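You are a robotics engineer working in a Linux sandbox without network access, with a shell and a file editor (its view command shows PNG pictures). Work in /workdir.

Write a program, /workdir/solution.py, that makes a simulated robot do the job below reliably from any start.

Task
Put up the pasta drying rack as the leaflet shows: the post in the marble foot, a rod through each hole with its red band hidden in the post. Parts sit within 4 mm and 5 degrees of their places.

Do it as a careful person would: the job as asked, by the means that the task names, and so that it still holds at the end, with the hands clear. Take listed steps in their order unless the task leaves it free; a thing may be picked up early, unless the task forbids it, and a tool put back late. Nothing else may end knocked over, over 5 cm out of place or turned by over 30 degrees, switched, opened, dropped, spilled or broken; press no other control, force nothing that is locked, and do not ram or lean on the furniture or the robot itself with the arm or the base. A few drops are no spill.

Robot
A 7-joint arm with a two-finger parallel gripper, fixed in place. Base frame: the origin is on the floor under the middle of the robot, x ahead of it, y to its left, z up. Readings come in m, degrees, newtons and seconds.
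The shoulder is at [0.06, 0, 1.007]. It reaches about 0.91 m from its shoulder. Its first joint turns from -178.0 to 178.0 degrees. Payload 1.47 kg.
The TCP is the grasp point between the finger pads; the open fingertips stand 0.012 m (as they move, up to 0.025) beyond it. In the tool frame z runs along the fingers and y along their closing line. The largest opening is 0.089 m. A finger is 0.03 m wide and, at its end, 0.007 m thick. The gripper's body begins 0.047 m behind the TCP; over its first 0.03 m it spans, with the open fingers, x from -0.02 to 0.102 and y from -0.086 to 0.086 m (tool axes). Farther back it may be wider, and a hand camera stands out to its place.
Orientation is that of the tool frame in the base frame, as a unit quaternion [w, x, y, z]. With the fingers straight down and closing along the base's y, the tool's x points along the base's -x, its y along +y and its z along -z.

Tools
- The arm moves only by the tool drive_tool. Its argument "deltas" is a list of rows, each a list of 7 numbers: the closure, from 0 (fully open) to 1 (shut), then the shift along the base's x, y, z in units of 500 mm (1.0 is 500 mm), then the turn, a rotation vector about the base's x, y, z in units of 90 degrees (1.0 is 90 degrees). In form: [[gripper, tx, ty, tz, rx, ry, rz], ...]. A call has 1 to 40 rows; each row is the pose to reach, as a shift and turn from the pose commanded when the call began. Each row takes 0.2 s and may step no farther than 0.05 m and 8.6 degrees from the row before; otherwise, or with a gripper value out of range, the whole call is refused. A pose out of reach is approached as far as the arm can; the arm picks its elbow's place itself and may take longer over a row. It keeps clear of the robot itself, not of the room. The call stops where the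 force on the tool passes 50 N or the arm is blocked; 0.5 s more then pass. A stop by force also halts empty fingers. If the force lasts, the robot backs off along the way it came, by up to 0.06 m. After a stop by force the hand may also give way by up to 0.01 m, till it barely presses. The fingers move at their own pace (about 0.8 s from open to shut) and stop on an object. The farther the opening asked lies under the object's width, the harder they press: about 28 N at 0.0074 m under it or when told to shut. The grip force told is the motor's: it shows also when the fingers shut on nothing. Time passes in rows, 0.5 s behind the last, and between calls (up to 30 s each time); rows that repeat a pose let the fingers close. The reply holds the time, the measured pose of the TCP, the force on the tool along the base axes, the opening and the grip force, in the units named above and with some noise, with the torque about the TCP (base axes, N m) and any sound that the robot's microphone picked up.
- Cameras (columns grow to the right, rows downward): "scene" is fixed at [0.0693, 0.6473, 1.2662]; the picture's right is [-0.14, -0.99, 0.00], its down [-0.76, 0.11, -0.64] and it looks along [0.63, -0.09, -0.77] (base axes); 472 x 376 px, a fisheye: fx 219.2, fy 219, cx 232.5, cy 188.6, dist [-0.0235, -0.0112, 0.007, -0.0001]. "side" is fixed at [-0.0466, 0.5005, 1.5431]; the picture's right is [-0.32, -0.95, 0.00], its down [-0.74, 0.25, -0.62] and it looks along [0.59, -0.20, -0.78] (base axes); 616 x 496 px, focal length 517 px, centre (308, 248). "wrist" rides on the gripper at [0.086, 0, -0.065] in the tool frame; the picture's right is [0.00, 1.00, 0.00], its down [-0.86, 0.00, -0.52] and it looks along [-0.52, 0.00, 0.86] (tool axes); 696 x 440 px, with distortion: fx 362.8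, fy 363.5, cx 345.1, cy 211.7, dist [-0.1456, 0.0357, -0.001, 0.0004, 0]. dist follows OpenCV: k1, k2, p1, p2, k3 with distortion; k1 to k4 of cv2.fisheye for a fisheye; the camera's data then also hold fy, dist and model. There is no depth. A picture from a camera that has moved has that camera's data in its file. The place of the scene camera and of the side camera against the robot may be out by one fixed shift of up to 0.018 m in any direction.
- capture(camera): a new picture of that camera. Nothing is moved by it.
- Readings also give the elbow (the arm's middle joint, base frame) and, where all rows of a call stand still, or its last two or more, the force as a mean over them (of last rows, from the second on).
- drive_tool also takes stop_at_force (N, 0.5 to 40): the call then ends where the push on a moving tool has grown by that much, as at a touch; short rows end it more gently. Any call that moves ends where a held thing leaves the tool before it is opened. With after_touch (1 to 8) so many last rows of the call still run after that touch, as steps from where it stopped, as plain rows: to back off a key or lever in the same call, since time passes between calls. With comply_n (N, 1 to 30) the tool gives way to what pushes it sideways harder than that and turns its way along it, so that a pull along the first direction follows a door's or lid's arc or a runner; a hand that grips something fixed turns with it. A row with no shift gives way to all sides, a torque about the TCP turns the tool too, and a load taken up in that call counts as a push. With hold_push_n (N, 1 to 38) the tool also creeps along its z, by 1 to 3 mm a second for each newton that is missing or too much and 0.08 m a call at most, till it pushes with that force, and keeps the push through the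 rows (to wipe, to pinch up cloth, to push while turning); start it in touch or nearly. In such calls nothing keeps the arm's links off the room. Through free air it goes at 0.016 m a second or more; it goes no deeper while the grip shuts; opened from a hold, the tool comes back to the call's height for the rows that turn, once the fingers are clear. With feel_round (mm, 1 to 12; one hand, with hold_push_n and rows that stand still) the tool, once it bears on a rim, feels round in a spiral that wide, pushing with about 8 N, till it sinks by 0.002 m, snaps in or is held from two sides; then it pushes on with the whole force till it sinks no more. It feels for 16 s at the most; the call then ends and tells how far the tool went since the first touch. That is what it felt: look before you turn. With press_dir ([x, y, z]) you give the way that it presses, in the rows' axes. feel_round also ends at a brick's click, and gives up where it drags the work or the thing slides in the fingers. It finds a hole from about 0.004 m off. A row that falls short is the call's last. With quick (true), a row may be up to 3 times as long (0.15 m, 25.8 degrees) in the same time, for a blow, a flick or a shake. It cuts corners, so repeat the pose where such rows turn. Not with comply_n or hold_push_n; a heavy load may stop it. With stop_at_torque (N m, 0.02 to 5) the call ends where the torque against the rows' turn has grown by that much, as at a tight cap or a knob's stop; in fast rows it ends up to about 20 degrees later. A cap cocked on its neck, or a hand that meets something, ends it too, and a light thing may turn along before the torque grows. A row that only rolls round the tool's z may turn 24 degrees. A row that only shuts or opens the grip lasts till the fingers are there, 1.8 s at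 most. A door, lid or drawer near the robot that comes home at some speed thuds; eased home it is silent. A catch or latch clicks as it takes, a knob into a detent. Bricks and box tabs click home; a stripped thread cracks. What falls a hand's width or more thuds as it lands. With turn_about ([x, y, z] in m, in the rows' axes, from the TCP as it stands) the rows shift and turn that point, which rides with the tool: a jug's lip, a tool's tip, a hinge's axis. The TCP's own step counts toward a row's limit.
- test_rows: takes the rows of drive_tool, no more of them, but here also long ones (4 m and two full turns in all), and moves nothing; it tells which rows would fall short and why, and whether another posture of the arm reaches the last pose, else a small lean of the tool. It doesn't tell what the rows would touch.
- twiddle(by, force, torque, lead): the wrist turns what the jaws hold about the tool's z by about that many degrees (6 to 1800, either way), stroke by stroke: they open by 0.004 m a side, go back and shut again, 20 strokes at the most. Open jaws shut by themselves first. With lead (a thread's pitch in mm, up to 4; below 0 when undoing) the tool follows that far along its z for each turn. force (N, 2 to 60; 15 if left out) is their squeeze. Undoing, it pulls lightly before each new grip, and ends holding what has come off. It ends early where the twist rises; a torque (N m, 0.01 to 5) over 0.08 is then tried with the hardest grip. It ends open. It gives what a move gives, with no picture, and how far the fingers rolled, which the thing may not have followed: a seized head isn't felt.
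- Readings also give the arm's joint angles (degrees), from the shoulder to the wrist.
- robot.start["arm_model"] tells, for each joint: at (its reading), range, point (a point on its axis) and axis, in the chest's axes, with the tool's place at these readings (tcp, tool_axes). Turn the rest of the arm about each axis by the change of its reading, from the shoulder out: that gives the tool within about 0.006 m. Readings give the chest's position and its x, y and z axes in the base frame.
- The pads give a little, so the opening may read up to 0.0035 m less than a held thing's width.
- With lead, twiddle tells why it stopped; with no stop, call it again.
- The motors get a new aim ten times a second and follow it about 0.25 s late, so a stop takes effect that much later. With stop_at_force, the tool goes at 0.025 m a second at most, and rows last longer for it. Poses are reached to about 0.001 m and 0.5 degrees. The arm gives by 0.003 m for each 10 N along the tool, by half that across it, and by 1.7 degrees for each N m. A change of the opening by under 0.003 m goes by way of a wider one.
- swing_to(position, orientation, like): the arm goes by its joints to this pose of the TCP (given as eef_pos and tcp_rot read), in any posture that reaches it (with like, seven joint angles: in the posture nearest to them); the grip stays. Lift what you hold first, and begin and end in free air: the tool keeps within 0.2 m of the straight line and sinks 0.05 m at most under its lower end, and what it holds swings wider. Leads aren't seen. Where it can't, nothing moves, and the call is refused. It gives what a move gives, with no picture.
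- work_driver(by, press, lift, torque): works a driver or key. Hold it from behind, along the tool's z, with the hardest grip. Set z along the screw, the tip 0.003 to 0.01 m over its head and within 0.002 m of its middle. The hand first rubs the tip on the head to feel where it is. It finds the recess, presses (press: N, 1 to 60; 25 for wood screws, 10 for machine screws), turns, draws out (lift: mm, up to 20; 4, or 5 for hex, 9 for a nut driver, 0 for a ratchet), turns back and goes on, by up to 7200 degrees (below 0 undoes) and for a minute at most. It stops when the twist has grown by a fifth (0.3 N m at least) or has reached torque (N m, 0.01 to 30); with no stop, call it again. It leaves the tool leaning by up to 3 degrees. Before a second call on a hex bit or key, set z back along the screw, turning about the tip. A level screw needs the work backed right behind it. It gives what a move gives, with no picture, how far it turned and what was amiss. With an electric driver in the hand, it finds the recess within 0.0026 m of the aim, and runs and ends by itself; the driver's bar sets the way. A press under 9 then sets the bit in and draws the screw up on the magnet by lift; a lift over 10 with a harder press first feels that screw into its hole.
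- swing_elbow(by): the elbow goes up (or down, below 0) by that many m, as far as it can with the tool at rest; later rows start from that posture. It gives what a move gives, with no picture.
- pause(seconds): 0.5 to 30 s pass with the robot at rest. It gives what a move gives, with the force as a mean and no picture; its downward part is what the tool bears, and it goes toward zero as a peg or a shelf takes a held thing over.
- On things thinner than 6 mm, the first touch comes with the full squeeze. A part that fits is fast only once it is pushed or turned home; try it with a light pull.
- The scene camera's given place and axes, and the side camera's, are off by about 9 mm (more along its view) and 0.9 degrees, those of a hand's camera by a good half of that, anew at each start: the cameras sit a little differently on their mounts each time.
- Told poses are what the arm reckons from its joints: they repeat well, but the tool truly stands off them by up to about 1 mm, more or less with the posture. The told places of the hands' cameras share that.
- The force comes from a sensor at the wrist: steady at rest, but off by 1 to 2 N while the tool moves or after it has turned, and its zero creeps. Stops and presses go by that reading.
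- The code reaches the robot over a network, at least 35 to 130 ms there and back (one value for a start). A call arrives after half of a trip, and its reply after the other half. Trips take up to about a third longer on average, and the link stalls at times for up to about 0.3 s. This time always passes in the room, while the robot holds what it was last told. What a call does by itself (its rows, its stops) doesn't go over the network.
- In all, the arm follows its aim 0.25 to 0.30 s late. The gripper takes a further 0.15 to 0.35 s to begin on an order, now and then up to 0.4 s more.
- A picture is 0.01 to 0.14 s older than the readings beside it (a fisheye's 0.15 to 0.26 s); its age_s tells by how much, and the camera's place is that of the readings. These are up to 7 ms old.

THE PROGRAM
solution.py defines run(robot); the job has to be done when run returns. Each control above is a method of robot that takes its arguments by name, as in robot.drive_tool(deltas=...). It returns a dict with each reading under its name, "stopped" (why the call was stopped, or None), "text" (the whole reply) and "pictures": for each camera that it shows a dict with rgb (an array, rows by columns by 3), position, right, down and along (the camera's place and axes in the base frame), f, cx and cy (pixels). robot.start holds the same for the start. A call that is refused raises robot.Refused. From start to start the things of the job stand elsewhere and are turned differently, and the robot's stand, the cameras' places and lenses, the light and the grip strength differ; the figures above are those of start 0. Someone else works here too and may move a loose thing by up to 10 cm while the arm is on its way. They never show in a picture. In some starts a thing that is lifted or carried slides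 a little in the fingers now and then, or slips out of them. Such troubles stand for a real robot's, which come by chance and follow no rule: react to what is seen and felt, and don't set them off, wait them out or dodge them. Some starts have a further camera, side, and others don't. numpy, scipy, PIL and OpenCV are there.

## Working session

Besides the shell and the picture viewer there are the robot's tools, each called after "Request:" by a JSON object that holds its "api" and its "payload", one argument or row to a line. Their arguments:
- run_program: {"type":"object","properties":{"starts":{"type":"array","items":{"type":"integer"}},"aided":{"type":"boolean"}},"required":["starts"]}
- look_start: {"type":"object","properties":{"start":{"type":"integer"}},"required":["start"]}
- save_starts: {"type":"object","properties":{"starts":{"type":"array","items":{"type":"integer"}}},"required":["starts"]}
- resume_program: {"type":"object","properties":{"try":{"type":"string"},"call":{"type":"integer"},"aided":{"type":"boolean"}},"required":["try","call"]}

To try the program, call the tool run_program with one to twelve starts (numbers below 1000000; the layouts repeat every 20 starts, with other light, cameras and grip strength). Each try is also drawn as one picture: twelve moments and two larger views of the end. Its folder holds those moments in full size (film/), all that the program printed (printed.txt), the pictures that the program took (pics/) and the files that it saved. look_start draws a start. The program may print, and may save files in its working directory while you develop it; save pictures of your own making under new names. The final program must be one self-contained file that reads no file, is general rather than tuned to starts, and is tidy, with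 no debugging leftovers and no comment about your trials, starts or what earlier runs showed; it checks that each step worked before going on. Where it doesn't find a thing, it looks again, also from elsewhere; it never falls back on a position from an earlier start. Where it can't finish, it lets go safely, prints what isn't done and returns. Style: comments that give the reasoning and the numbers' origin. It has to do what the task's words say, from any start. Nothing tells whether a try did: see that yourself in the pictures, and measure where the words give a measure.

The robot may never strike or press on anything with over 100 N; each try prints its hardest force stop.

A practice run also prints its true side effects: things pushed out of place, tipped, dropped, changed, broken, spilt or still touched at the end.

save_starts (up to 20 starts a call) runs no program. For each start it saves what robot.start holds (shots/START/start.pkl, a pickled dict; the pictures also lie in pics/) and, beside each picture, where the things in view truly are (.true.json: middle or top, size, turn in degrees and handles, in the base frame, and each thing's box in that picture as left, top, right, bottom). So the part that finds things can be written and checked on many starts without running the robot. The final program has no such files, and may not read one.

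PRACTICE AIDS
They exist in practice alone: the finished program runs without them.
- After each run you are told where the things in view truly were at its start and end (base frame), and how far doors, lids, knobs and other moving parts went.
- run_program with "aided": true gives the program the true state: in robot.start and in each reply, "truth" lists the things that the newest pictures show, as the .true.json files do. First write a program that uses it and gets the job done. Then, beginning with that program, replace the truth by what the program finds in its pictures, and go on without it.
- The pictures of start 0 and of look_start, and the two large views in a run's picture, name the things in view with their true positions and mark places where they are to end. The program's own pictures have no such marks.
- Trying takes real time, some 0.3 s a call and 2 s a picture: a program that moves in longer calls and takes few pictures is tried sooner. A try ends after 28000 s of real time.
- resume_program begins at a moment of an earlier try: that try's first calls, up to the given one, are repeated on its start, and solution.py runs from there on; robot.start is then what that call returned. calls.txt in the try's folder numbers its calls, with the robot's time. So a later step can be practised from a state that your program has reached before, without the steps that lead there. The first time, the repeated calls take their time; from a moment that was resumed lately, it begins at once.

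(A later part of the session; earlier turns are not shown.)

View /workdir/pics/m.png

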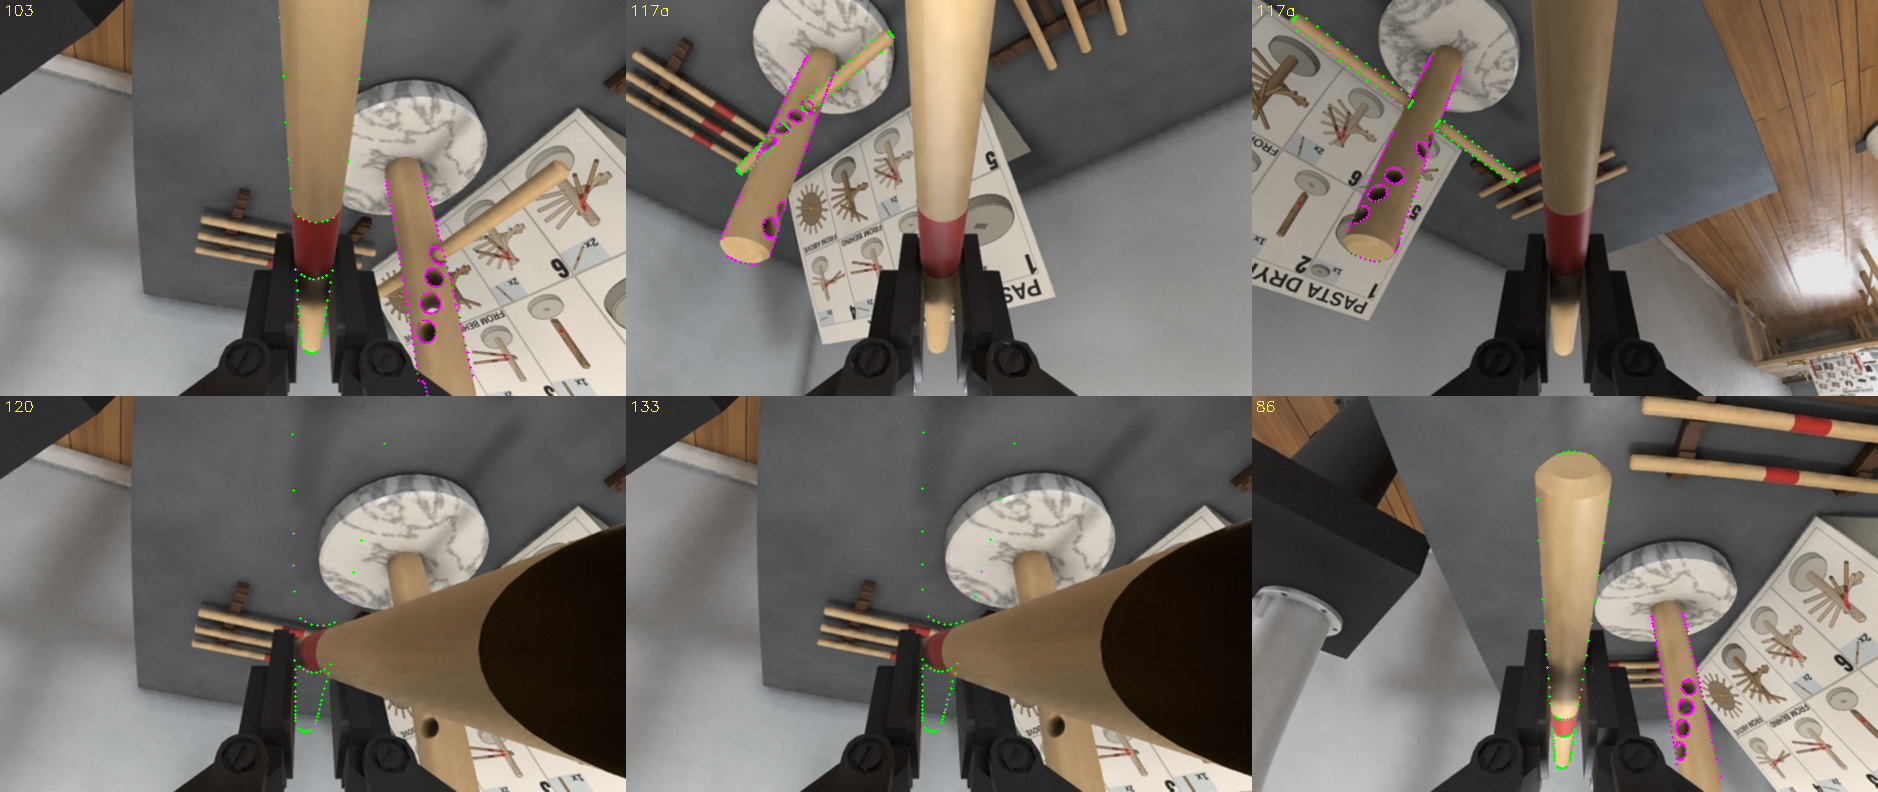

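```bash
cd /workdir && ls dev runs && wc -l dev/p*.py && cat dev/p1_geom.py dev/p4_arm.py
```

```text
dev:
ba.py
ba2.py
base0.py
build.sh
fits.py
hooks.py
kin0.py
lib.py
mont.py
p1_geom.py
p2_edges.py
p3_find.py
p4_arm.py
p5_job.py
p6_work.py
t1.py
t10.py
t11.py
t2.py
t3.py
t4.py
t5.py
t6.py
t7.py
t8.py
t9.py
tr.sh

runs:
002_start2
003_start16
004_start2
005_start2
006_start0
006_start16
006_start2
007_start0
007_start16
007_start2
007_start5
  114 dev/p1_geom.py
  329 dev/p2_edges.py
  144 dev/p3_find.py
  312 dev/p4_arm.py
  177 dev/p5_job.py
  357 dev/p6_work.py
 1433 total
from collections import namedtuple
from contextlib import suppress
from functools import partial
from itertools import product

import cv2
import numpy as np
from scipy import ndimage
from scipy.spatial.transform import Rotation

# ---------------------------------------------------------------- the kit
# Measures of the furniture and the parts, in m and degrees.
TABLE_Z = 0.740
FOOT_R, FOOT_TOP = 0.085, TABLE_Z + 0.032
MOUTH = (0.0082, 0.0152)        # half sides of the socket
TENON = (0.008, 0.015)          # half sides of the post's tenon
TENON_LEN = 0.024
POST_R, POST_LEN = 0.018, 0.258  # the round part, from the tenon's shoulder up
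HOLE_MOUTH = (0.0069, 0.0077)   # half width and half height of a hole's bevelled mouth
HOLE_Z = 0.105 + 0.019 * np.arange(8)
HOLE_TURN = 22.5 * (np.arange(8) - 4)
ROD_R, ROD_HALF, BAND_HALF = 0.006, 0.130, 0.016
BEVEL = 0.002                   # on the rods' ends, the post's top and the foot's rim
REST_Z = TABLE_Z + 0.018        # axis of a rod on its rest

FULL_GAP = 0.089                # the gripper's largest opening

X, Y, Z = np.eye(3)


# ---------------------------------------------------------------- geometry
def unit(v):
    return v / np.maximum(np.linalg.norm(v, axis=-1, keepdims=True), 1e-12)


def turn(degrees):
    """Rotation matrix of a rotation vector in degrees."""
    return Rotation.from_rotvec(degrees, degrees=True).as_matrix()


def turn_between(a, b):
    """Rotation vector (degrees, outer axes) that takes the axes a to b."""
    return Rotation.from_matrix(b @ a.T).as_rotvec(degrees=True)


def level(azimuth):
    return turn(Z * azimuth)[:, 0]


def azimuth_of(v):
    return float(np.degrees(np.arctan2(v[1], v[0])))


def wrap(degrees, period=360):
    return (degrees + period / 2) % period - period / 2


class Pose:
    """A frame: origin p and axes R (as columns). a * b chains, a(x) maps points."""

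    def __init__(self, p=(0, 0, 0), R=np.eye(3)):
        self.p, self.R = np.array(p, float), np.array(R, float)

    def __mul__(self, other):
        return Pose(self(other.p), self.R @ other.R)

    def __call__(self, points):
        return np.asarray(points) @ self.R.T + self.p

    def inv(self):
        return Pose(-self.p @ self.R, self.R.T)

    def shifted(self, by):
        return Pose(self.p + by, self.R)

    def nudged(self, step):
        """Moved in its own axes by three shifts (m) and three turns (rad)."""
        return self * Pose(step[:3], turn(np.degrees(step[3:])))

    def offset(self, other):
        """The step by which nudged() reaches the other pose."""
        d = self.inv() * other
        return np.r_[d.p, Rotation.from_matrix(d.R).as_rotvec()]


def lying(point, azimuth):
    """Frame of a lying rod or post: z along it, x up."""
    along = level(azimuth)
    return Pose(point, np.column_stack([Z, np.cross(along, Z), along]))


def hand_axes(heading, tilt):
    """Fingers down, then leaning by tilt toward the heading; the camera is behind."""
    return turn(Z * heading) @ turn(Y * (180 - tilt))


def way_through(poses, length, angle):
    """The straight way through the poses, in steps of at most that length and angle."""
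    way = list(poses[:1])
    for a, b in zip(poses, poses[1:]):
        shift, spin = b.p - a.p, turn_between(a.R, b.R)
        count = int(max(np.linalg.norm(shift) / length, np.linalg.norm(spin) / angle)) + 1
        way += [Pose(a.p + f * shift, turn(f * spin) @ a.R)
                for f in np.linspace(0, 1, count + 1)[1:]]
    return way


def to_segment(points, a, b):
    """Distances of points from the segment a-b."""
    d = b - a
    share = np.sum((points - a) * d, -1, keepdims=True) / np.sum(d * d, -1, keepdims=True)
    return np.linalg.norm(points - a - np.clip(share, 0, 1) * d, axis=-1)


# ---------------------------------------------------------------- the arm
class Setback(Exception):
    """A step didn't work out; the job takes stock and tries again."""


class OutOfReach(Setback):
    """The arm found no way to a pose, and hasn't met anything."""


class Chain:
    """The arm's kinematics, for many postures (rows of joint angles) at once."""

    def __init__(self, start):
        model = start["arm_model"]
        chest = Pose(start["chest position"], np.transpose(start["chest axes"]))
        self.at = np.array(model["at"])
        self.low, self.high = np.transpose(model["range"])
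        self.points, self.axes = chest(model["point"]), unit(model["axis"] @ chest.R.T)
        self.tool = chest * Pose(
            model["tcp"], Rotation.from_matrix(np.transpose(model["tool_axes"])).as_matrix())
        self.shoulder = self.points[0]

    def place(self, q):
        """The tool's positions and axes, and each joint's point and axis."""
        R, p = np.tile(np.eye(3), (len(q), 1, 1)), np.zeros((len(q), 3))
        points, axes = np.empty((2, len(q), 7, 3))
        for j, (point, axis) in enumerate(zip(self.points, self.axes)):
            points[:, j], axes[:, j] = p + R @ point, R @ axis
            R = R @ turn(np.outer(q[:, j] - self.at[j], axis))
            p = points[:, j] - R @ point
        return p + R @ self.tool.p, R @ self.tool.R, points, axes

    def solve(self, pose, q, rounds):
        """Postures near q that reach the pose (damped least squares), and which do."""
        for _ in range(rounds):
            p, R, points, axes = self.place(q)
            spin = Rotation.from_matrix(pose.R @ R.transpose(0, 2, 1)).as_rotvec()
            miss = np.hstack([pose.p - p, 0.3 * spin])      # a radian counts as 0.3 m
            J = np.concatenate([np.cross(axes, p[:, None] - points), 0.3 * axes], 2)
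            step = J @ np.linalg.solve(J.transpose(0, 2, 1) @ J + 1e-4 * np.eye(6),
                                       miss[..., None])
            step = np.degrees(step[..., 0])
            step /= np.maximum(1, np.abs(step).max(1, keepdims=True) / 25)
            q = np.clip(q + step, self.low, self.high)
        return q, np.linalg.norm(miss, axis=1) < 1e-3


class Stance(namedtuple("Stance", "told points axes zeros")):
    """The arm at one moment: the tool's pose as told, and each joint's point and axis.
    zeros.off is how far the joints truly stand from their readings (rad)."""

    def twists(self, frame):
        """How a frame on the tool shifts and turns, in its own axes, with each joint."""
        axes = self.axes @ frame.R
        return np.hstack([np.cross(frame.inv()(self.points), axes), axes])

    @property
    def error(self):
        """Takes a told pose of the tool to the true one."""
        return Pose().nudged(self.zeros.off @ self.twists(Pose()))

    @property
    def tool(self):
        return self.error * self.told


def hand_balls(gap):
    """Balls (x, y, z, radius; tool frame) that fill the hand: measured on pictures of it."""
    y, z = gap / 2, tip_depth(gap)
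    half = [(x, y + 0.0035, z - dz, 0.0045) for x in (-0.011, 0, 0.011) for dz in (0.0045, 0.013)]
    half += [(x, y + 0.006, z - 0.026, 0.008) for x in (-0.009, 0.009)]
    half += [(0, y + 0.010, z - 0.046, 0.016), (0, y + 0.030, z - 0.066, 0.020),
             (0, 0.028, -0.068, 0.028), (0, 0.018, -0.105, 0.037), (0, 0.012, -0.140, 0.042)]
    middle = [(0, 0, -0.068, 0.026), (-0.042, 0, -0.102, 0.026), (0.091, 0, -0.079, 0.023),
              (0.060, 0, -0.105, 0.015), (0, 0, -0.185, 0.052), (0, 0, -0.245, 0.058)]
    return np.vstack([half, np.multiply(half, [1, -1, 1, 1]), middle])


def laden_balls(shape, held):
    """The same, with a rod or the post in the fingers."""
    _, low, high, radius = shape
    axis = held(np.outer(np.linspace(low + radius / 2, high - radius / 2, 14), Z))
    return np.vstack([hand_balls(2 * radius), np.column_stack([axis, [radius] * len(axis)])])


def hand_room(poses, gap, parts):
    """How near the hand comes to any of the parts on its way through the poses."""
    balls = hand_balls(gap)
    centres = np.array([pose(balls[:, :3]) for pose in way_through(poses, 0.005, 2)])
    return min(((part.distance(centres) - balls[:, 3]).min() for part in parts), default=1)


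class Room:
    """What the arm has to keep off: the table, the parts and the leaflet."""

    def __init__(self):
        self.parts, self.leaflet = [], None
        self.floor = TABLE_Z + 0.22     # till the table has been seen, keep well over it

    def distance(self, points):
        gaps = [points[..., 2] - self.floor] + [part.distance(points) for part in self.parts]
        if self.leaflet:
            # Its face leans back by 28 degrees, up to 0.265 m over the table.
            back, _, up = np.moveaxis(self.leaflet.inv()(points), -1, 0)
            gaps.append(np.maximum(0.47 * up - 0.88 * back, up - 0.265))
        return np.min(gaps, 0)


class Arm:
    """The robot: its readings, straight moves, checked swings and pictures."""

    def __init__(self, robot, room):
        self.robot, self.room = robot, room
        self.chain = Chain(robot.start)
        self.dice = np.random.default_rng(0)
        self.load = self.held = None    # the part in the fingers, and its pose in the tool
        # The first joint's zero only turns the whole room, the last one's the mount.
        self.zeros = Unknown(np.radians([0.01, 0.2, 0.2, 0.2, 0.2, 0.2, 0.01]))
        self.read(robot.start)
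        self.order = self.stance.told   # the pose last commanded
        self.opening = FULL_GAP         # and the opening
        told = robot.start["pictures"]["wrist"]
        axes = np.column_stack([told[k] for k in ("right", "down", "along")])
        camera = Pose(told["position"], Rotation.from_matrix(axes).as_matrix())
        self.mount = Part(None, self.pose.inv() * camera, (5, 5, 8, 0.8, 0.8, 0.8))

    @property
    def pose(self):
        return self.stance.tool

    @property
    def aim(self):
        return self.stance.error * self.order

    @property
    def closure(self):
        return float(np.clip(1 - self.opening / FULL_GAP, 0, 1))

    def read(self, reply):
        """Take in a reply; says whether the call was stopped."""
        w, x, y, z = reply["tcp_rot"]
        told = Pose(reply["eef_pos"], Rotation.from_quat([x, y, z, w]).as_matrix())
        self.joints, self.gap = np.array(reply["joint angles"]), reply["finger_gap"]
        _, _, points, axes = self.chain.place(self.joints[None])
        self.stance = Stance(told, points[0], axes[0], self.zeros)
        self.force = np.array(reply.get("mean force", reply["wrist_force"]))
        self.moment = np.array(reply["moment"])
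        if reply["stopped"]:
            self.order = told
        if self.load:
            self.load.pose = self.pose * self.held
            if self.gap < self.load.shape.radius:
                self.load = None
                raise Setback("the part has left the fingers")
        return bool(reply["stopped"])

    def bearing(self, point):
        return azimuth_of(point - self.chain.shoulder)

    def rest(self):
        self.read(self.robot.pause(seconds=0.5))

    def look(self):
        self.rest()     # the arm settles for half a second, and a picture is a little old
        picture = self.robot.capture(camera="wrist")["pictures"]["wrist"]
        gap = max(self.gap, 2 * self.load.shape.radius if self.load else 0)
        return View(picture, self.stance, gap, self.mount)

    def grip(self, gap):
        if gap != self.opening:
            self.opening = gap
            self.read(self.robot.drive_tool(deltas=[[self.closure, 0, 0, 0, 0, 0, 0]] * 2))

    def slide(self, *poses, limit=None, step=0.02):
        """Go straight through the poses; says whether the tool got there without the
        push on it growing by limit (N)."""
        way = way_through([self.order, *(self.stance.error.inv() * p for p in poses)], step, 5)
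        guard = {"stop_at_force": limit} if limit else {}
        for first in range(1, len(way), 40):
            rows = [[self.closure, *((pose.p - self.order.p) / 0.5).tolist(),
                     *(turn_between(self.order.R, pose.R) / 90).tolist()]
                    for pose in way[first:first + 40]]
            self.order = way[first + len(rows) - 1]
            if self.read(self.robot.drive_tool(deltas=rows, **guard)):
                return False
        return True

    def move(self, *poses, **how):
        """A straight move on which nothing is to be met."""
        if not self.slide(*poses, **how) or np.linalg.norm(self.pose.p - self.aim.p) > 0.006:
            raise Setback("a move fell short")

    def balls(self):
        """The hand as it is now, with its load."""
        return laden_balls(self.load.shape, self.held) if self.load else hand_balls(self.gap)

    def clearance(self, q, balls):
        """For each posture: the room left round the hand, and round the arm's links."""
        p, R, points, axes = self.chain.place(q)
        hand, radii = p[:, None] + balls[:, :3] @ R.transpose(0, 2, 1), balls[:, 3]
        elbow, wrist = points[:, 3:4], points[:, 5:6]
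        forearm = wrist - np.array([0, 0.09, 0.18, 0.27])[:, None] * axes[:, 4:5]
        links = np.concatenate([forearm, elbow], 1)
        # The links are about 0.065 m in radius, as is the column under the shoulder.
        top = self.chain.shoulder
        own = np.minimum(to_segment(hand, top - Z, top), to_segment(hand, top, elbow))
        own = np.minimum(own, to_segment(hand, forearm[:, 2:3], elbow))
        own = np.minimum((own - radii).min(1), to_segment(wrist[:, 0], top - Z, top) - 0.08)
        return ((self.room.distance(hand) - radii).min(1),
                np.minimum(self.room.distance(links).min(1), own) - 0.065)

    def postures(self, poses, balls):
        """Postures at the first pose from which the tool can go straight on through the
        others, as (strain, joint angles), the easiest first."""
        chain = self.chain
        seeds = self.dice.uniform([-70, -40, -80, 60, -170, -60, -170],
                                  [70, 60, 80, 150, 170, 120, 170], (250, 7))
        seeds[:, 0] += self.bearing(poses[0].p)
        seeds[:150, 4] /= 3
        q, reached = chain.solve(poses[0], np.vstack([seeds, self.joints]), 30)
        q = first = q[reached]
        if not len(q):
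            return []
        strain = np.zeros(len(q))
        for pose in way_through(poses, 0.04, 10):
            q, reached = chain.solve(pose, q, 6)
            spare = np.minimum(q - chain.low, chain.high - q)
            room = self.clearance(q, balls)[1]
            # Wanted: joints 25 degrees off their ends, a bent elbow that isn't swung
            # out, 0.05 m round the links, and a wrist that isn't turned over.
            swing = np.abs(chain.place(q)[3][:, 3, 2])
            here = (np.sum(np.maximum(1 - spare / 25, 0) ** 2, 1) * 3 + swing ** 2
                    + np.maximum(1.5 - q[:, 3] / 40, 0) ** 2 * 4
                    + np.maximum(1 - room / 0.05, 0) ** 2 * 3 + (q[:, 4] / 180) ** 2)
            fine = reached & (room > 0.01) & (spare.min(1) > 4)
            strain = np.maximum(strain, np.where(fine, here, np.inf))
        strain += np.abs(first - self.joints).max(1) / 600
        return [(strain[n], first[n]) for n in np.argsort(strain) if strain[n] < np.inf]

    def strain(self, ways, balls):
        """The strain of the easiest of these ways; infinite if none can be gone."""
        return min((strain for poses in ways for strain, _ in self.postures(poses, balls)),
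                   default=np.inf)

    def swing_room(self, starts, ends):
        """Least clearance on each swing by the joints. -1 where the tool would stray or
        sink more than swing_to allows, as the robot would then choose a way of its own."""
        q = np.linspace(starts, ends, 40, axis=1)
        room = np.minimum(*self.clearance(q.reshape(-1, 7), self.balls())).reshape(len(q), -1)
        p = self.chain.place(q.reshape(-1, 7))[0].reshape(len(q), -1, 3)
        strays = to_segment(p, p[:, :1], p[:, -1:] + 1e-6).max(1) > 0.18
        sinks = p[:, :, 2].min(1) < np.minimum(p[:, 0, 2], p[:, -1, 2]) - 0.04
        return np.where(strays | sinks, -1, room.min(1))

    def route(self, goal):
        """Postures to swing through, ending with the goal; None if no clear way is found."""
        ends = np.array([self.joints, goal])
        need = min(0.03, np.min(self.clearance(ends, self.balls())) - 0.003)
        if self.swing_room(ends[:1], ends[1:])[0] > need:
            return [goal]
        for stops in (1, 1, 2, 2, 2):
            # Stops on the way are drawn round the direct swing, with the arm raised.
            shares = np.sort(self.dice.uniform(0, 1, (60, stops, 1)), 1)
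            aside = self.dice.normal([0, -15, 0, -15, 0, 20, 0], [15, 15, 15, 15, 20, 25, 20],
                                     (60, stops, 7)) * np.linspace(0.2, 1.5, 60)[:, None, None]
            vias = np.clip(ends[0] + shares * (ends[1] - ends[0]) + aside,
                           self.chain.low + 8, self.chain.high - 8)
            ways = np.concatenate([np.tile(ends[0], (60, 1, 1)), vias,
                                   np.tile(goal, (60, 1, 1))], 1)
            for leg in range(stops + 1):
                if len(ways):
                    ways = ways[self.swing_room(ways[:, leg], ways[:, leg + 1]) > need]
            if len(ways):
                return list(ways[0, 1:])
        return None

    def swing(self, q):
        p, R, points, axes = (value[0] for value in self.chain.place(q[None]))
        order = Stance(None, points, axes, self.zeros).error.inv() * Pose(p, R)
        x, y, z, w = Rotation.from_matrix(order.R).as_quat().tolist()
        reply = self.robot.swing_to(position=order.p.tolist(), orientation=[w, x, y, z],
                                    like=q.tolist())
        self.order = order
        if self.read(reply):
            raise Setback("a swing was stopped")

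    def travel(self, options):
        """options: for each name, a cost and the poses that are to follow one another.
        Swing to the first pose of the best and return its name; None if there is no way."""
        ranked = sorted(((cost + strain, name, q)
                         for name, (cost, poses) in options.items() if cost < np.inf
                         for strain, q in self.postures(poses, self.balls())), key=lambda r: r[0])
        tried = []
        for strain, name, goal in ranked:
            if len(tried) == 8:
                break
            if any(np.abs(goal - other).max() < 25 for other in tried):
                continue
            tried.append(goal)
            way = self.route(goal)
            trace("travel", name, round(strain, 2), np.int32(goal), way and len(way))  #DEV
            if way is None:
                continue
            try:
                for q in way:
                    self.swing(q)
                return name
            except self.robot.Refused:
                continue
        return None
```

```bash
cd /workdir && cat dev/p5_job.py dev/hooks.py dev/build.sh
```

```text
# ---------------------------------------------------------------- taking stock
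DROOP = 2.0     # degrees that a rod hangs in its hole, by the play, when it sticks out


class Bench:
    """What is known of the things on the table, and the looking that finds it out."""

    def __init__(self, robot):
        self.room = Room()
        self.arm = Arm(robot, self.room)
        self.foot = self.post = None
        self.loose = []         # rods that lie about
        self.placed = {}        # rods in the post, by hole
        self.calibrated = False

    @property
    def standing(self):
        return self.post is not None and self.post.shape is SHAFT

    @property
    def rack(self):
        return [self.post, *self.placed.values()] if self.standing else []

    def update_room(self):
        parts = [self.foot, self.post, *self.loose, *self.placed.values()]
        self.room.parts = [part for part in parts if part and part is not self.arm.load]

    def hole(self, k, side=0):
        """The pose of a rod that is home in hole k; side (0 or 180) turns it round."""
        return self.post.pose * lying(HOLE_Z[k] * Z, HOLE_TURN[k] + side)

    def offset(self, k):
        """How far the rod in hole k is from home, along the hole."""
        return self.hole(k).inv()(self.placed[k].pose.p)[2]

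    def look_at(self, target, distance, tilt, headings=(-25, 25)):
        """A view that has the target over the fingers, or beside their load. headings
        count from the target's bearing; straight along it the last joint is at its end.
        More tilt brings the hand nearer to the robot, where the reach calls for it."""
        arm = self.arm
        sight = turn(Y * -24) @ turn(X * (25 if arm.load else 0)) @ Z
        options = {}
        for heading, more in product(headings, (0, 15, 30)):
            R = hand_axes(arm.bearing(target) + heading, tilt + more)
            vantage = Pose(target - R @ (distance * sight + arm.mount.pose.p), R)
            options[heading, more] = (more / 30 + abs(wrap(heading)) / 300, [vantage])
        if not arm.travel(options):
            raise OutOfReach("no clear way to a place to look from")
        return arm.look()

    def scan(self, spots):
        """Views from high above of those spots that the arm can look at."""
        for spot in spots:
            with suppress(OutOfReach):
                yield self.look_at(spot, 0.55, -8)

    def locate_foot(self):
        """Look for the foot where it was, then all round the robot's front."""
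        under = self.arm.chain.shoulder * [1, 1, 0] + FOOT_TOP * Z
        spots = [under + reach * level(bearing)
                 for reach in (0.45, 0.6) for bearing in (15, -30, 60, -75, 105)]
        for view in self.scan([self.foot.pose.p, *spots] if self.foot else spots):
            foot = find_foot(view)
            if foot and (foot.shape is FOOT or self.standing):
                if self.calibrated:
                    level_foot(foot)
                    fit([view], [foot], 6, self.rack)
                return foot
        raise Setback("the marble foot is not to be seen")

    def follow_rack(self, foot):
        """The rack has gone where its foot is; its holes and rods tell how it is turned."""
        for part in self.rack:
            part.pose = part.pose.shifted(foot.pose.p - self.foot.pose.p)
        self.foot = foot
        self.update_room()
        views = self.view_rack((-45,), (45,))
        clear = [view.clear() for view in views]

        def turned(angle):
            about = Pose(foot.pose.p, turn(Z * angle)) * Pose(-foot.pose.p)
            return [Part(part.shape, about * part.pose) for part in self.rack]

        best = max(map(turned, range(-60, 61, 2)),
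                   key=lambda rack: sum(nearness(views, clear, part, rack) for part in rack))
        for part, found in zip(self.rack, best):
            part.pose = found.pose
        self.measure_rack(views, range(len(HOLE_Z)))

    def view_rack(self, *headings):
        """One slanting view of the rack for each choice of headings."""
        return [self.look_at(self.post.pose(0.15 * Z), 0.32, 20, choice) for choice in headings]

    def measure_rack(self, views, holes):
        """Fit the standing post, and see if and where a rod sits in each of these holes."""
        post = self.post
        fit(views, [post.expect(post.pose, (1, 1, 1, 0.2, 0.2, 1))], 10, self.rack)
        trace("post", post.prior.inv() * post.pose, post.pose.p * 1000, post.seen, post.share)  #DEV
        if post.share < 0.6:
            raise Setback("the post doesn't stand where it should")
        for k in holes:
            home = self.hole(k)
            rod = self.placed.pop(k, None) or Part(ROD, home)
            guesses = [home * Pose(R=turn(Y * -DROOP * np.clip(e / 0.03, -1, 1))) * Pose(e * Z)
                       for e in np.arange(-0.14, 0.141, 0.005)]
            refit(views, rod, guesses, (2, 1, 5, 0.3, 2, 0.01), self.rack)
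            trace("   sits", k, home.inv()(rod.pose.p) * 1000, np.degrees(rod.pose.R[2, 2]), rod.seen, rod.share)  #DEV
            if rod.seen > 30 and rod.share > 0.65:
                # Its axis has to pass through the hole's middle.
                rod.pose = rod.pose * Pose(rod.pose.inv()(home.p) * [1, 1, 0])
                self.placed[k] = rod
        trace_fit(views, self.rack)  #DEV
        self.update_room()

    def find_loose(self):
        """Look round the foot till all that isn't yet built in is found; gives the views."""
        centre, outward = self.foot.pose.p, self.arm.bearing(self.foot.pose.p)
        spots = [(0, 0), (-0.08, -0.28), (-0.08, 0.28), (-0.2, 0), (0.05, -0.4), (0.05, 0.4),
                 (-0.25, -0.4), (-0.25, 0.4)]
        post, rods, views = self.post if self.standing else None, [], []
        for view in self.scan(centre + turn(Z * outward) @ [*spot, 0] for spot in spots):
            views.append(view)
            self.room.leaflet = self.room.leaflet or find_leaflet(view, self.foot, outward)
            post = post or find_post(view)
            for rod in find_rods(view):
                # Rods lie 0.045 m apart on their rests; half of that tells them apart.
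                if all(np.linalg.norm(rod.pose.p - known.pose.p) > 0.022 for known in rods):
                    rods.append(rod)
            if post and len(rods) + len(self.placed) >= len(HOLE_Z):
                break
        self.post, self.loose, self.room.floor = post, rods, TABLE_Z
        self.update_room()
        trace("survey", self.foot.pose, self.room.leaflet, len(self.loose), self.post and self.post.pose(0.117 * Z))  #DEV
        return views

    def calibrate(self, views):
        """The camera sits some 5 mm off its told place and the joints 0.2 degrees off
        their readings, but the holes leave under a millimetre. Both errors follow from
        asking that the foot and the rods lie at one place, seen from all sides."""
        level_foot(self.foot)
        for rod in self.loose:
            rod.expect(lying([*rod.pose.p[:2], REST_Z], azimuth_of(rod.pose.R[:, 2])),
                       (0.3, 20, 20, 5, 0.05, 0.01))
        parts = [self.foot, *self.loose]
        for count in range(1, len(views) + 1):
            fit(views[:count], parts, 10, calibrate=True)
        way_round = np.sign(self.arm.joints[6])     # so that the last joint unwinds
        for heading, tilt, distance in ((30, 15, 0.3), (90, 28, 0.28), (170, -22, 0.32),
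                                        (-95, 28, 0.28), (-40, -20, 0.22)):
            with suppress(OutOfReach):
                views.append(self.look_at(self.foot.pose.p, distance, tilt, [way_round * heading]))
                fit(views, parts, 14, calibrate=True)
        trace("mount", self.arm.mount.prior.inv() * self.arm.mount.pose, np.degrees(self.arm.zeros.off).round(2), self.foot.pose, [round(p.share, 2) for p in parts])  #DEV
        if self.foot.share < 0.88:
            raise Setback("the views of the foot don't agree")
        self.calibrated = True

    def take_stock(self):
        foot = self.locate_foot()
        if foot.shape is RIM:
            self.follow_rack(foot)
        else:
            self.foot = foot
            if self.standing:       # the socket is empty after all
                self.post, self.placed = None, {}
        self.update_room()
        if not self.arm.load:
            views = self.find_loose()
            if not self.calibrated:
                self.calibrate(views)


def level_foot(foot):
    """Expect the foot flat on the table."""
    foot.expect(Pose([*foot.pose.p[:2], FOOT_TOP], foot.pose.R), (20, 20, 0.3, 0.01, 0.01, 5))




# ---- development tracing
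import pickle as _pk, time as _tm
_FITS, _ROB = [], [None]
def _fmt(x):
    if isinstance(x, Pose):
        return "<" + " ".join("%.1f" % v for v in x.p * 1000) + " | " + " ".join("%.2f" % v for v in turn_between(np.eye(3), x.R)) + ">"
    if isinstance(x, (np.ndarray, list, tuple)): return "[" + " ".join(_fmt(v) for v in x) + "]"
    if isinstance(x, (float, np.floating)): return "%.4g" % round(float(x), 4)
    return str(x)
_print = print
def _log(*a):
    with open("trace.txt", "a") as f: _print(*a, file=f)
def print(*a): _print("#%d" % _ROB[0].n, *a); _log("#%d" % _ROB[0].n, "!!", *a)
def trace(*a): _log("#%d" % _ROB[0].n, *map(_fmt, a))
_vi = View.__init__
def _init(s, picture, *a):
    _vi(s, picture, *a); s.num = _ROB[0].pics; s.meta = {k: v for k, v in picture.items() if k != "rgb"}
View.__init__ = _init
def trace_fit(views, parts):
    pp = lambda p: (p.p, p.R)
    v = views[-1]
    _FITS.append(dict(call=_ROB[0].n, views=[(v.num, v.meta, (pp(v.stance.told), v.stance.points, v.stance.axes, v.jitter.off), v.gap) for v in views], mount=pp(v.mount.pose), mount0=pp(v.mount.prior), zeros=v.stance.zeros.off,
                      parts=[(p.shape.outline.__name__, pp(p.pose), pp(p.prior), p.slack, p.seen, p.share) for p in parts]))
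class _Wrap:
    def __init__(s, r): s.r, s.start, s.Refused, s.n, s.pics = r, r.start, r.Refused, 0, 0
    def __getattr__(s, name):
        def call(**kw):
            s.n += 1
            try: out = getattr(s.r, name)(**kw)
            except s.Refused as e:
                _log("#%d" % s.n, "REFUSED", name, e); raise
            if name == "capture" and kw["camera"] == "wrist": s.pics += 1
            if out.get("stopped"): _log("#%d" % s.n, "stopped:", out["stopped"].replace("the force on the tool changed by as much as was asked", "limit").split("; the commanded")[0][:150], out.get("wrist_force"))
            for k in out:
                if "sound" in k or "hear" in k: _log("#%d" % s.n, "SOUND", k, out[k])
            s.last = out
            if name != "capture": open("texts.txt", "a").write("#%d %s %s\n%s\n" % (s.n, name, {k: v for k, v in kw.items() if k != "deltas"}, out.get("text")))
            return out
        return call
_run = run
def run(robot):
    _ROB[0] = _Wrap(robot); del _FITS[:]; t = _tm.time(); c = _tm.process_time()
    try: _run(_ROB[0])
    finally:
        _pk.dump(_FITS, open("fits.pkl", "wb"))
        print("real %.0f cpu %.0f pics %d" % (_tm.time() - t, _tm.process_time() - c, _ROB[0].pics))
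cd /workdir
if [ "$1" = final ]; then cat dev/p[0-9]_*.py | grep -v '#DEV$' > solution.py; else cat dev/p[0-9]_*.py $1 dev/hooks.py > solution.py; fi
python3 -c "import ast;ast.parse(open('solution.py').read())"
```

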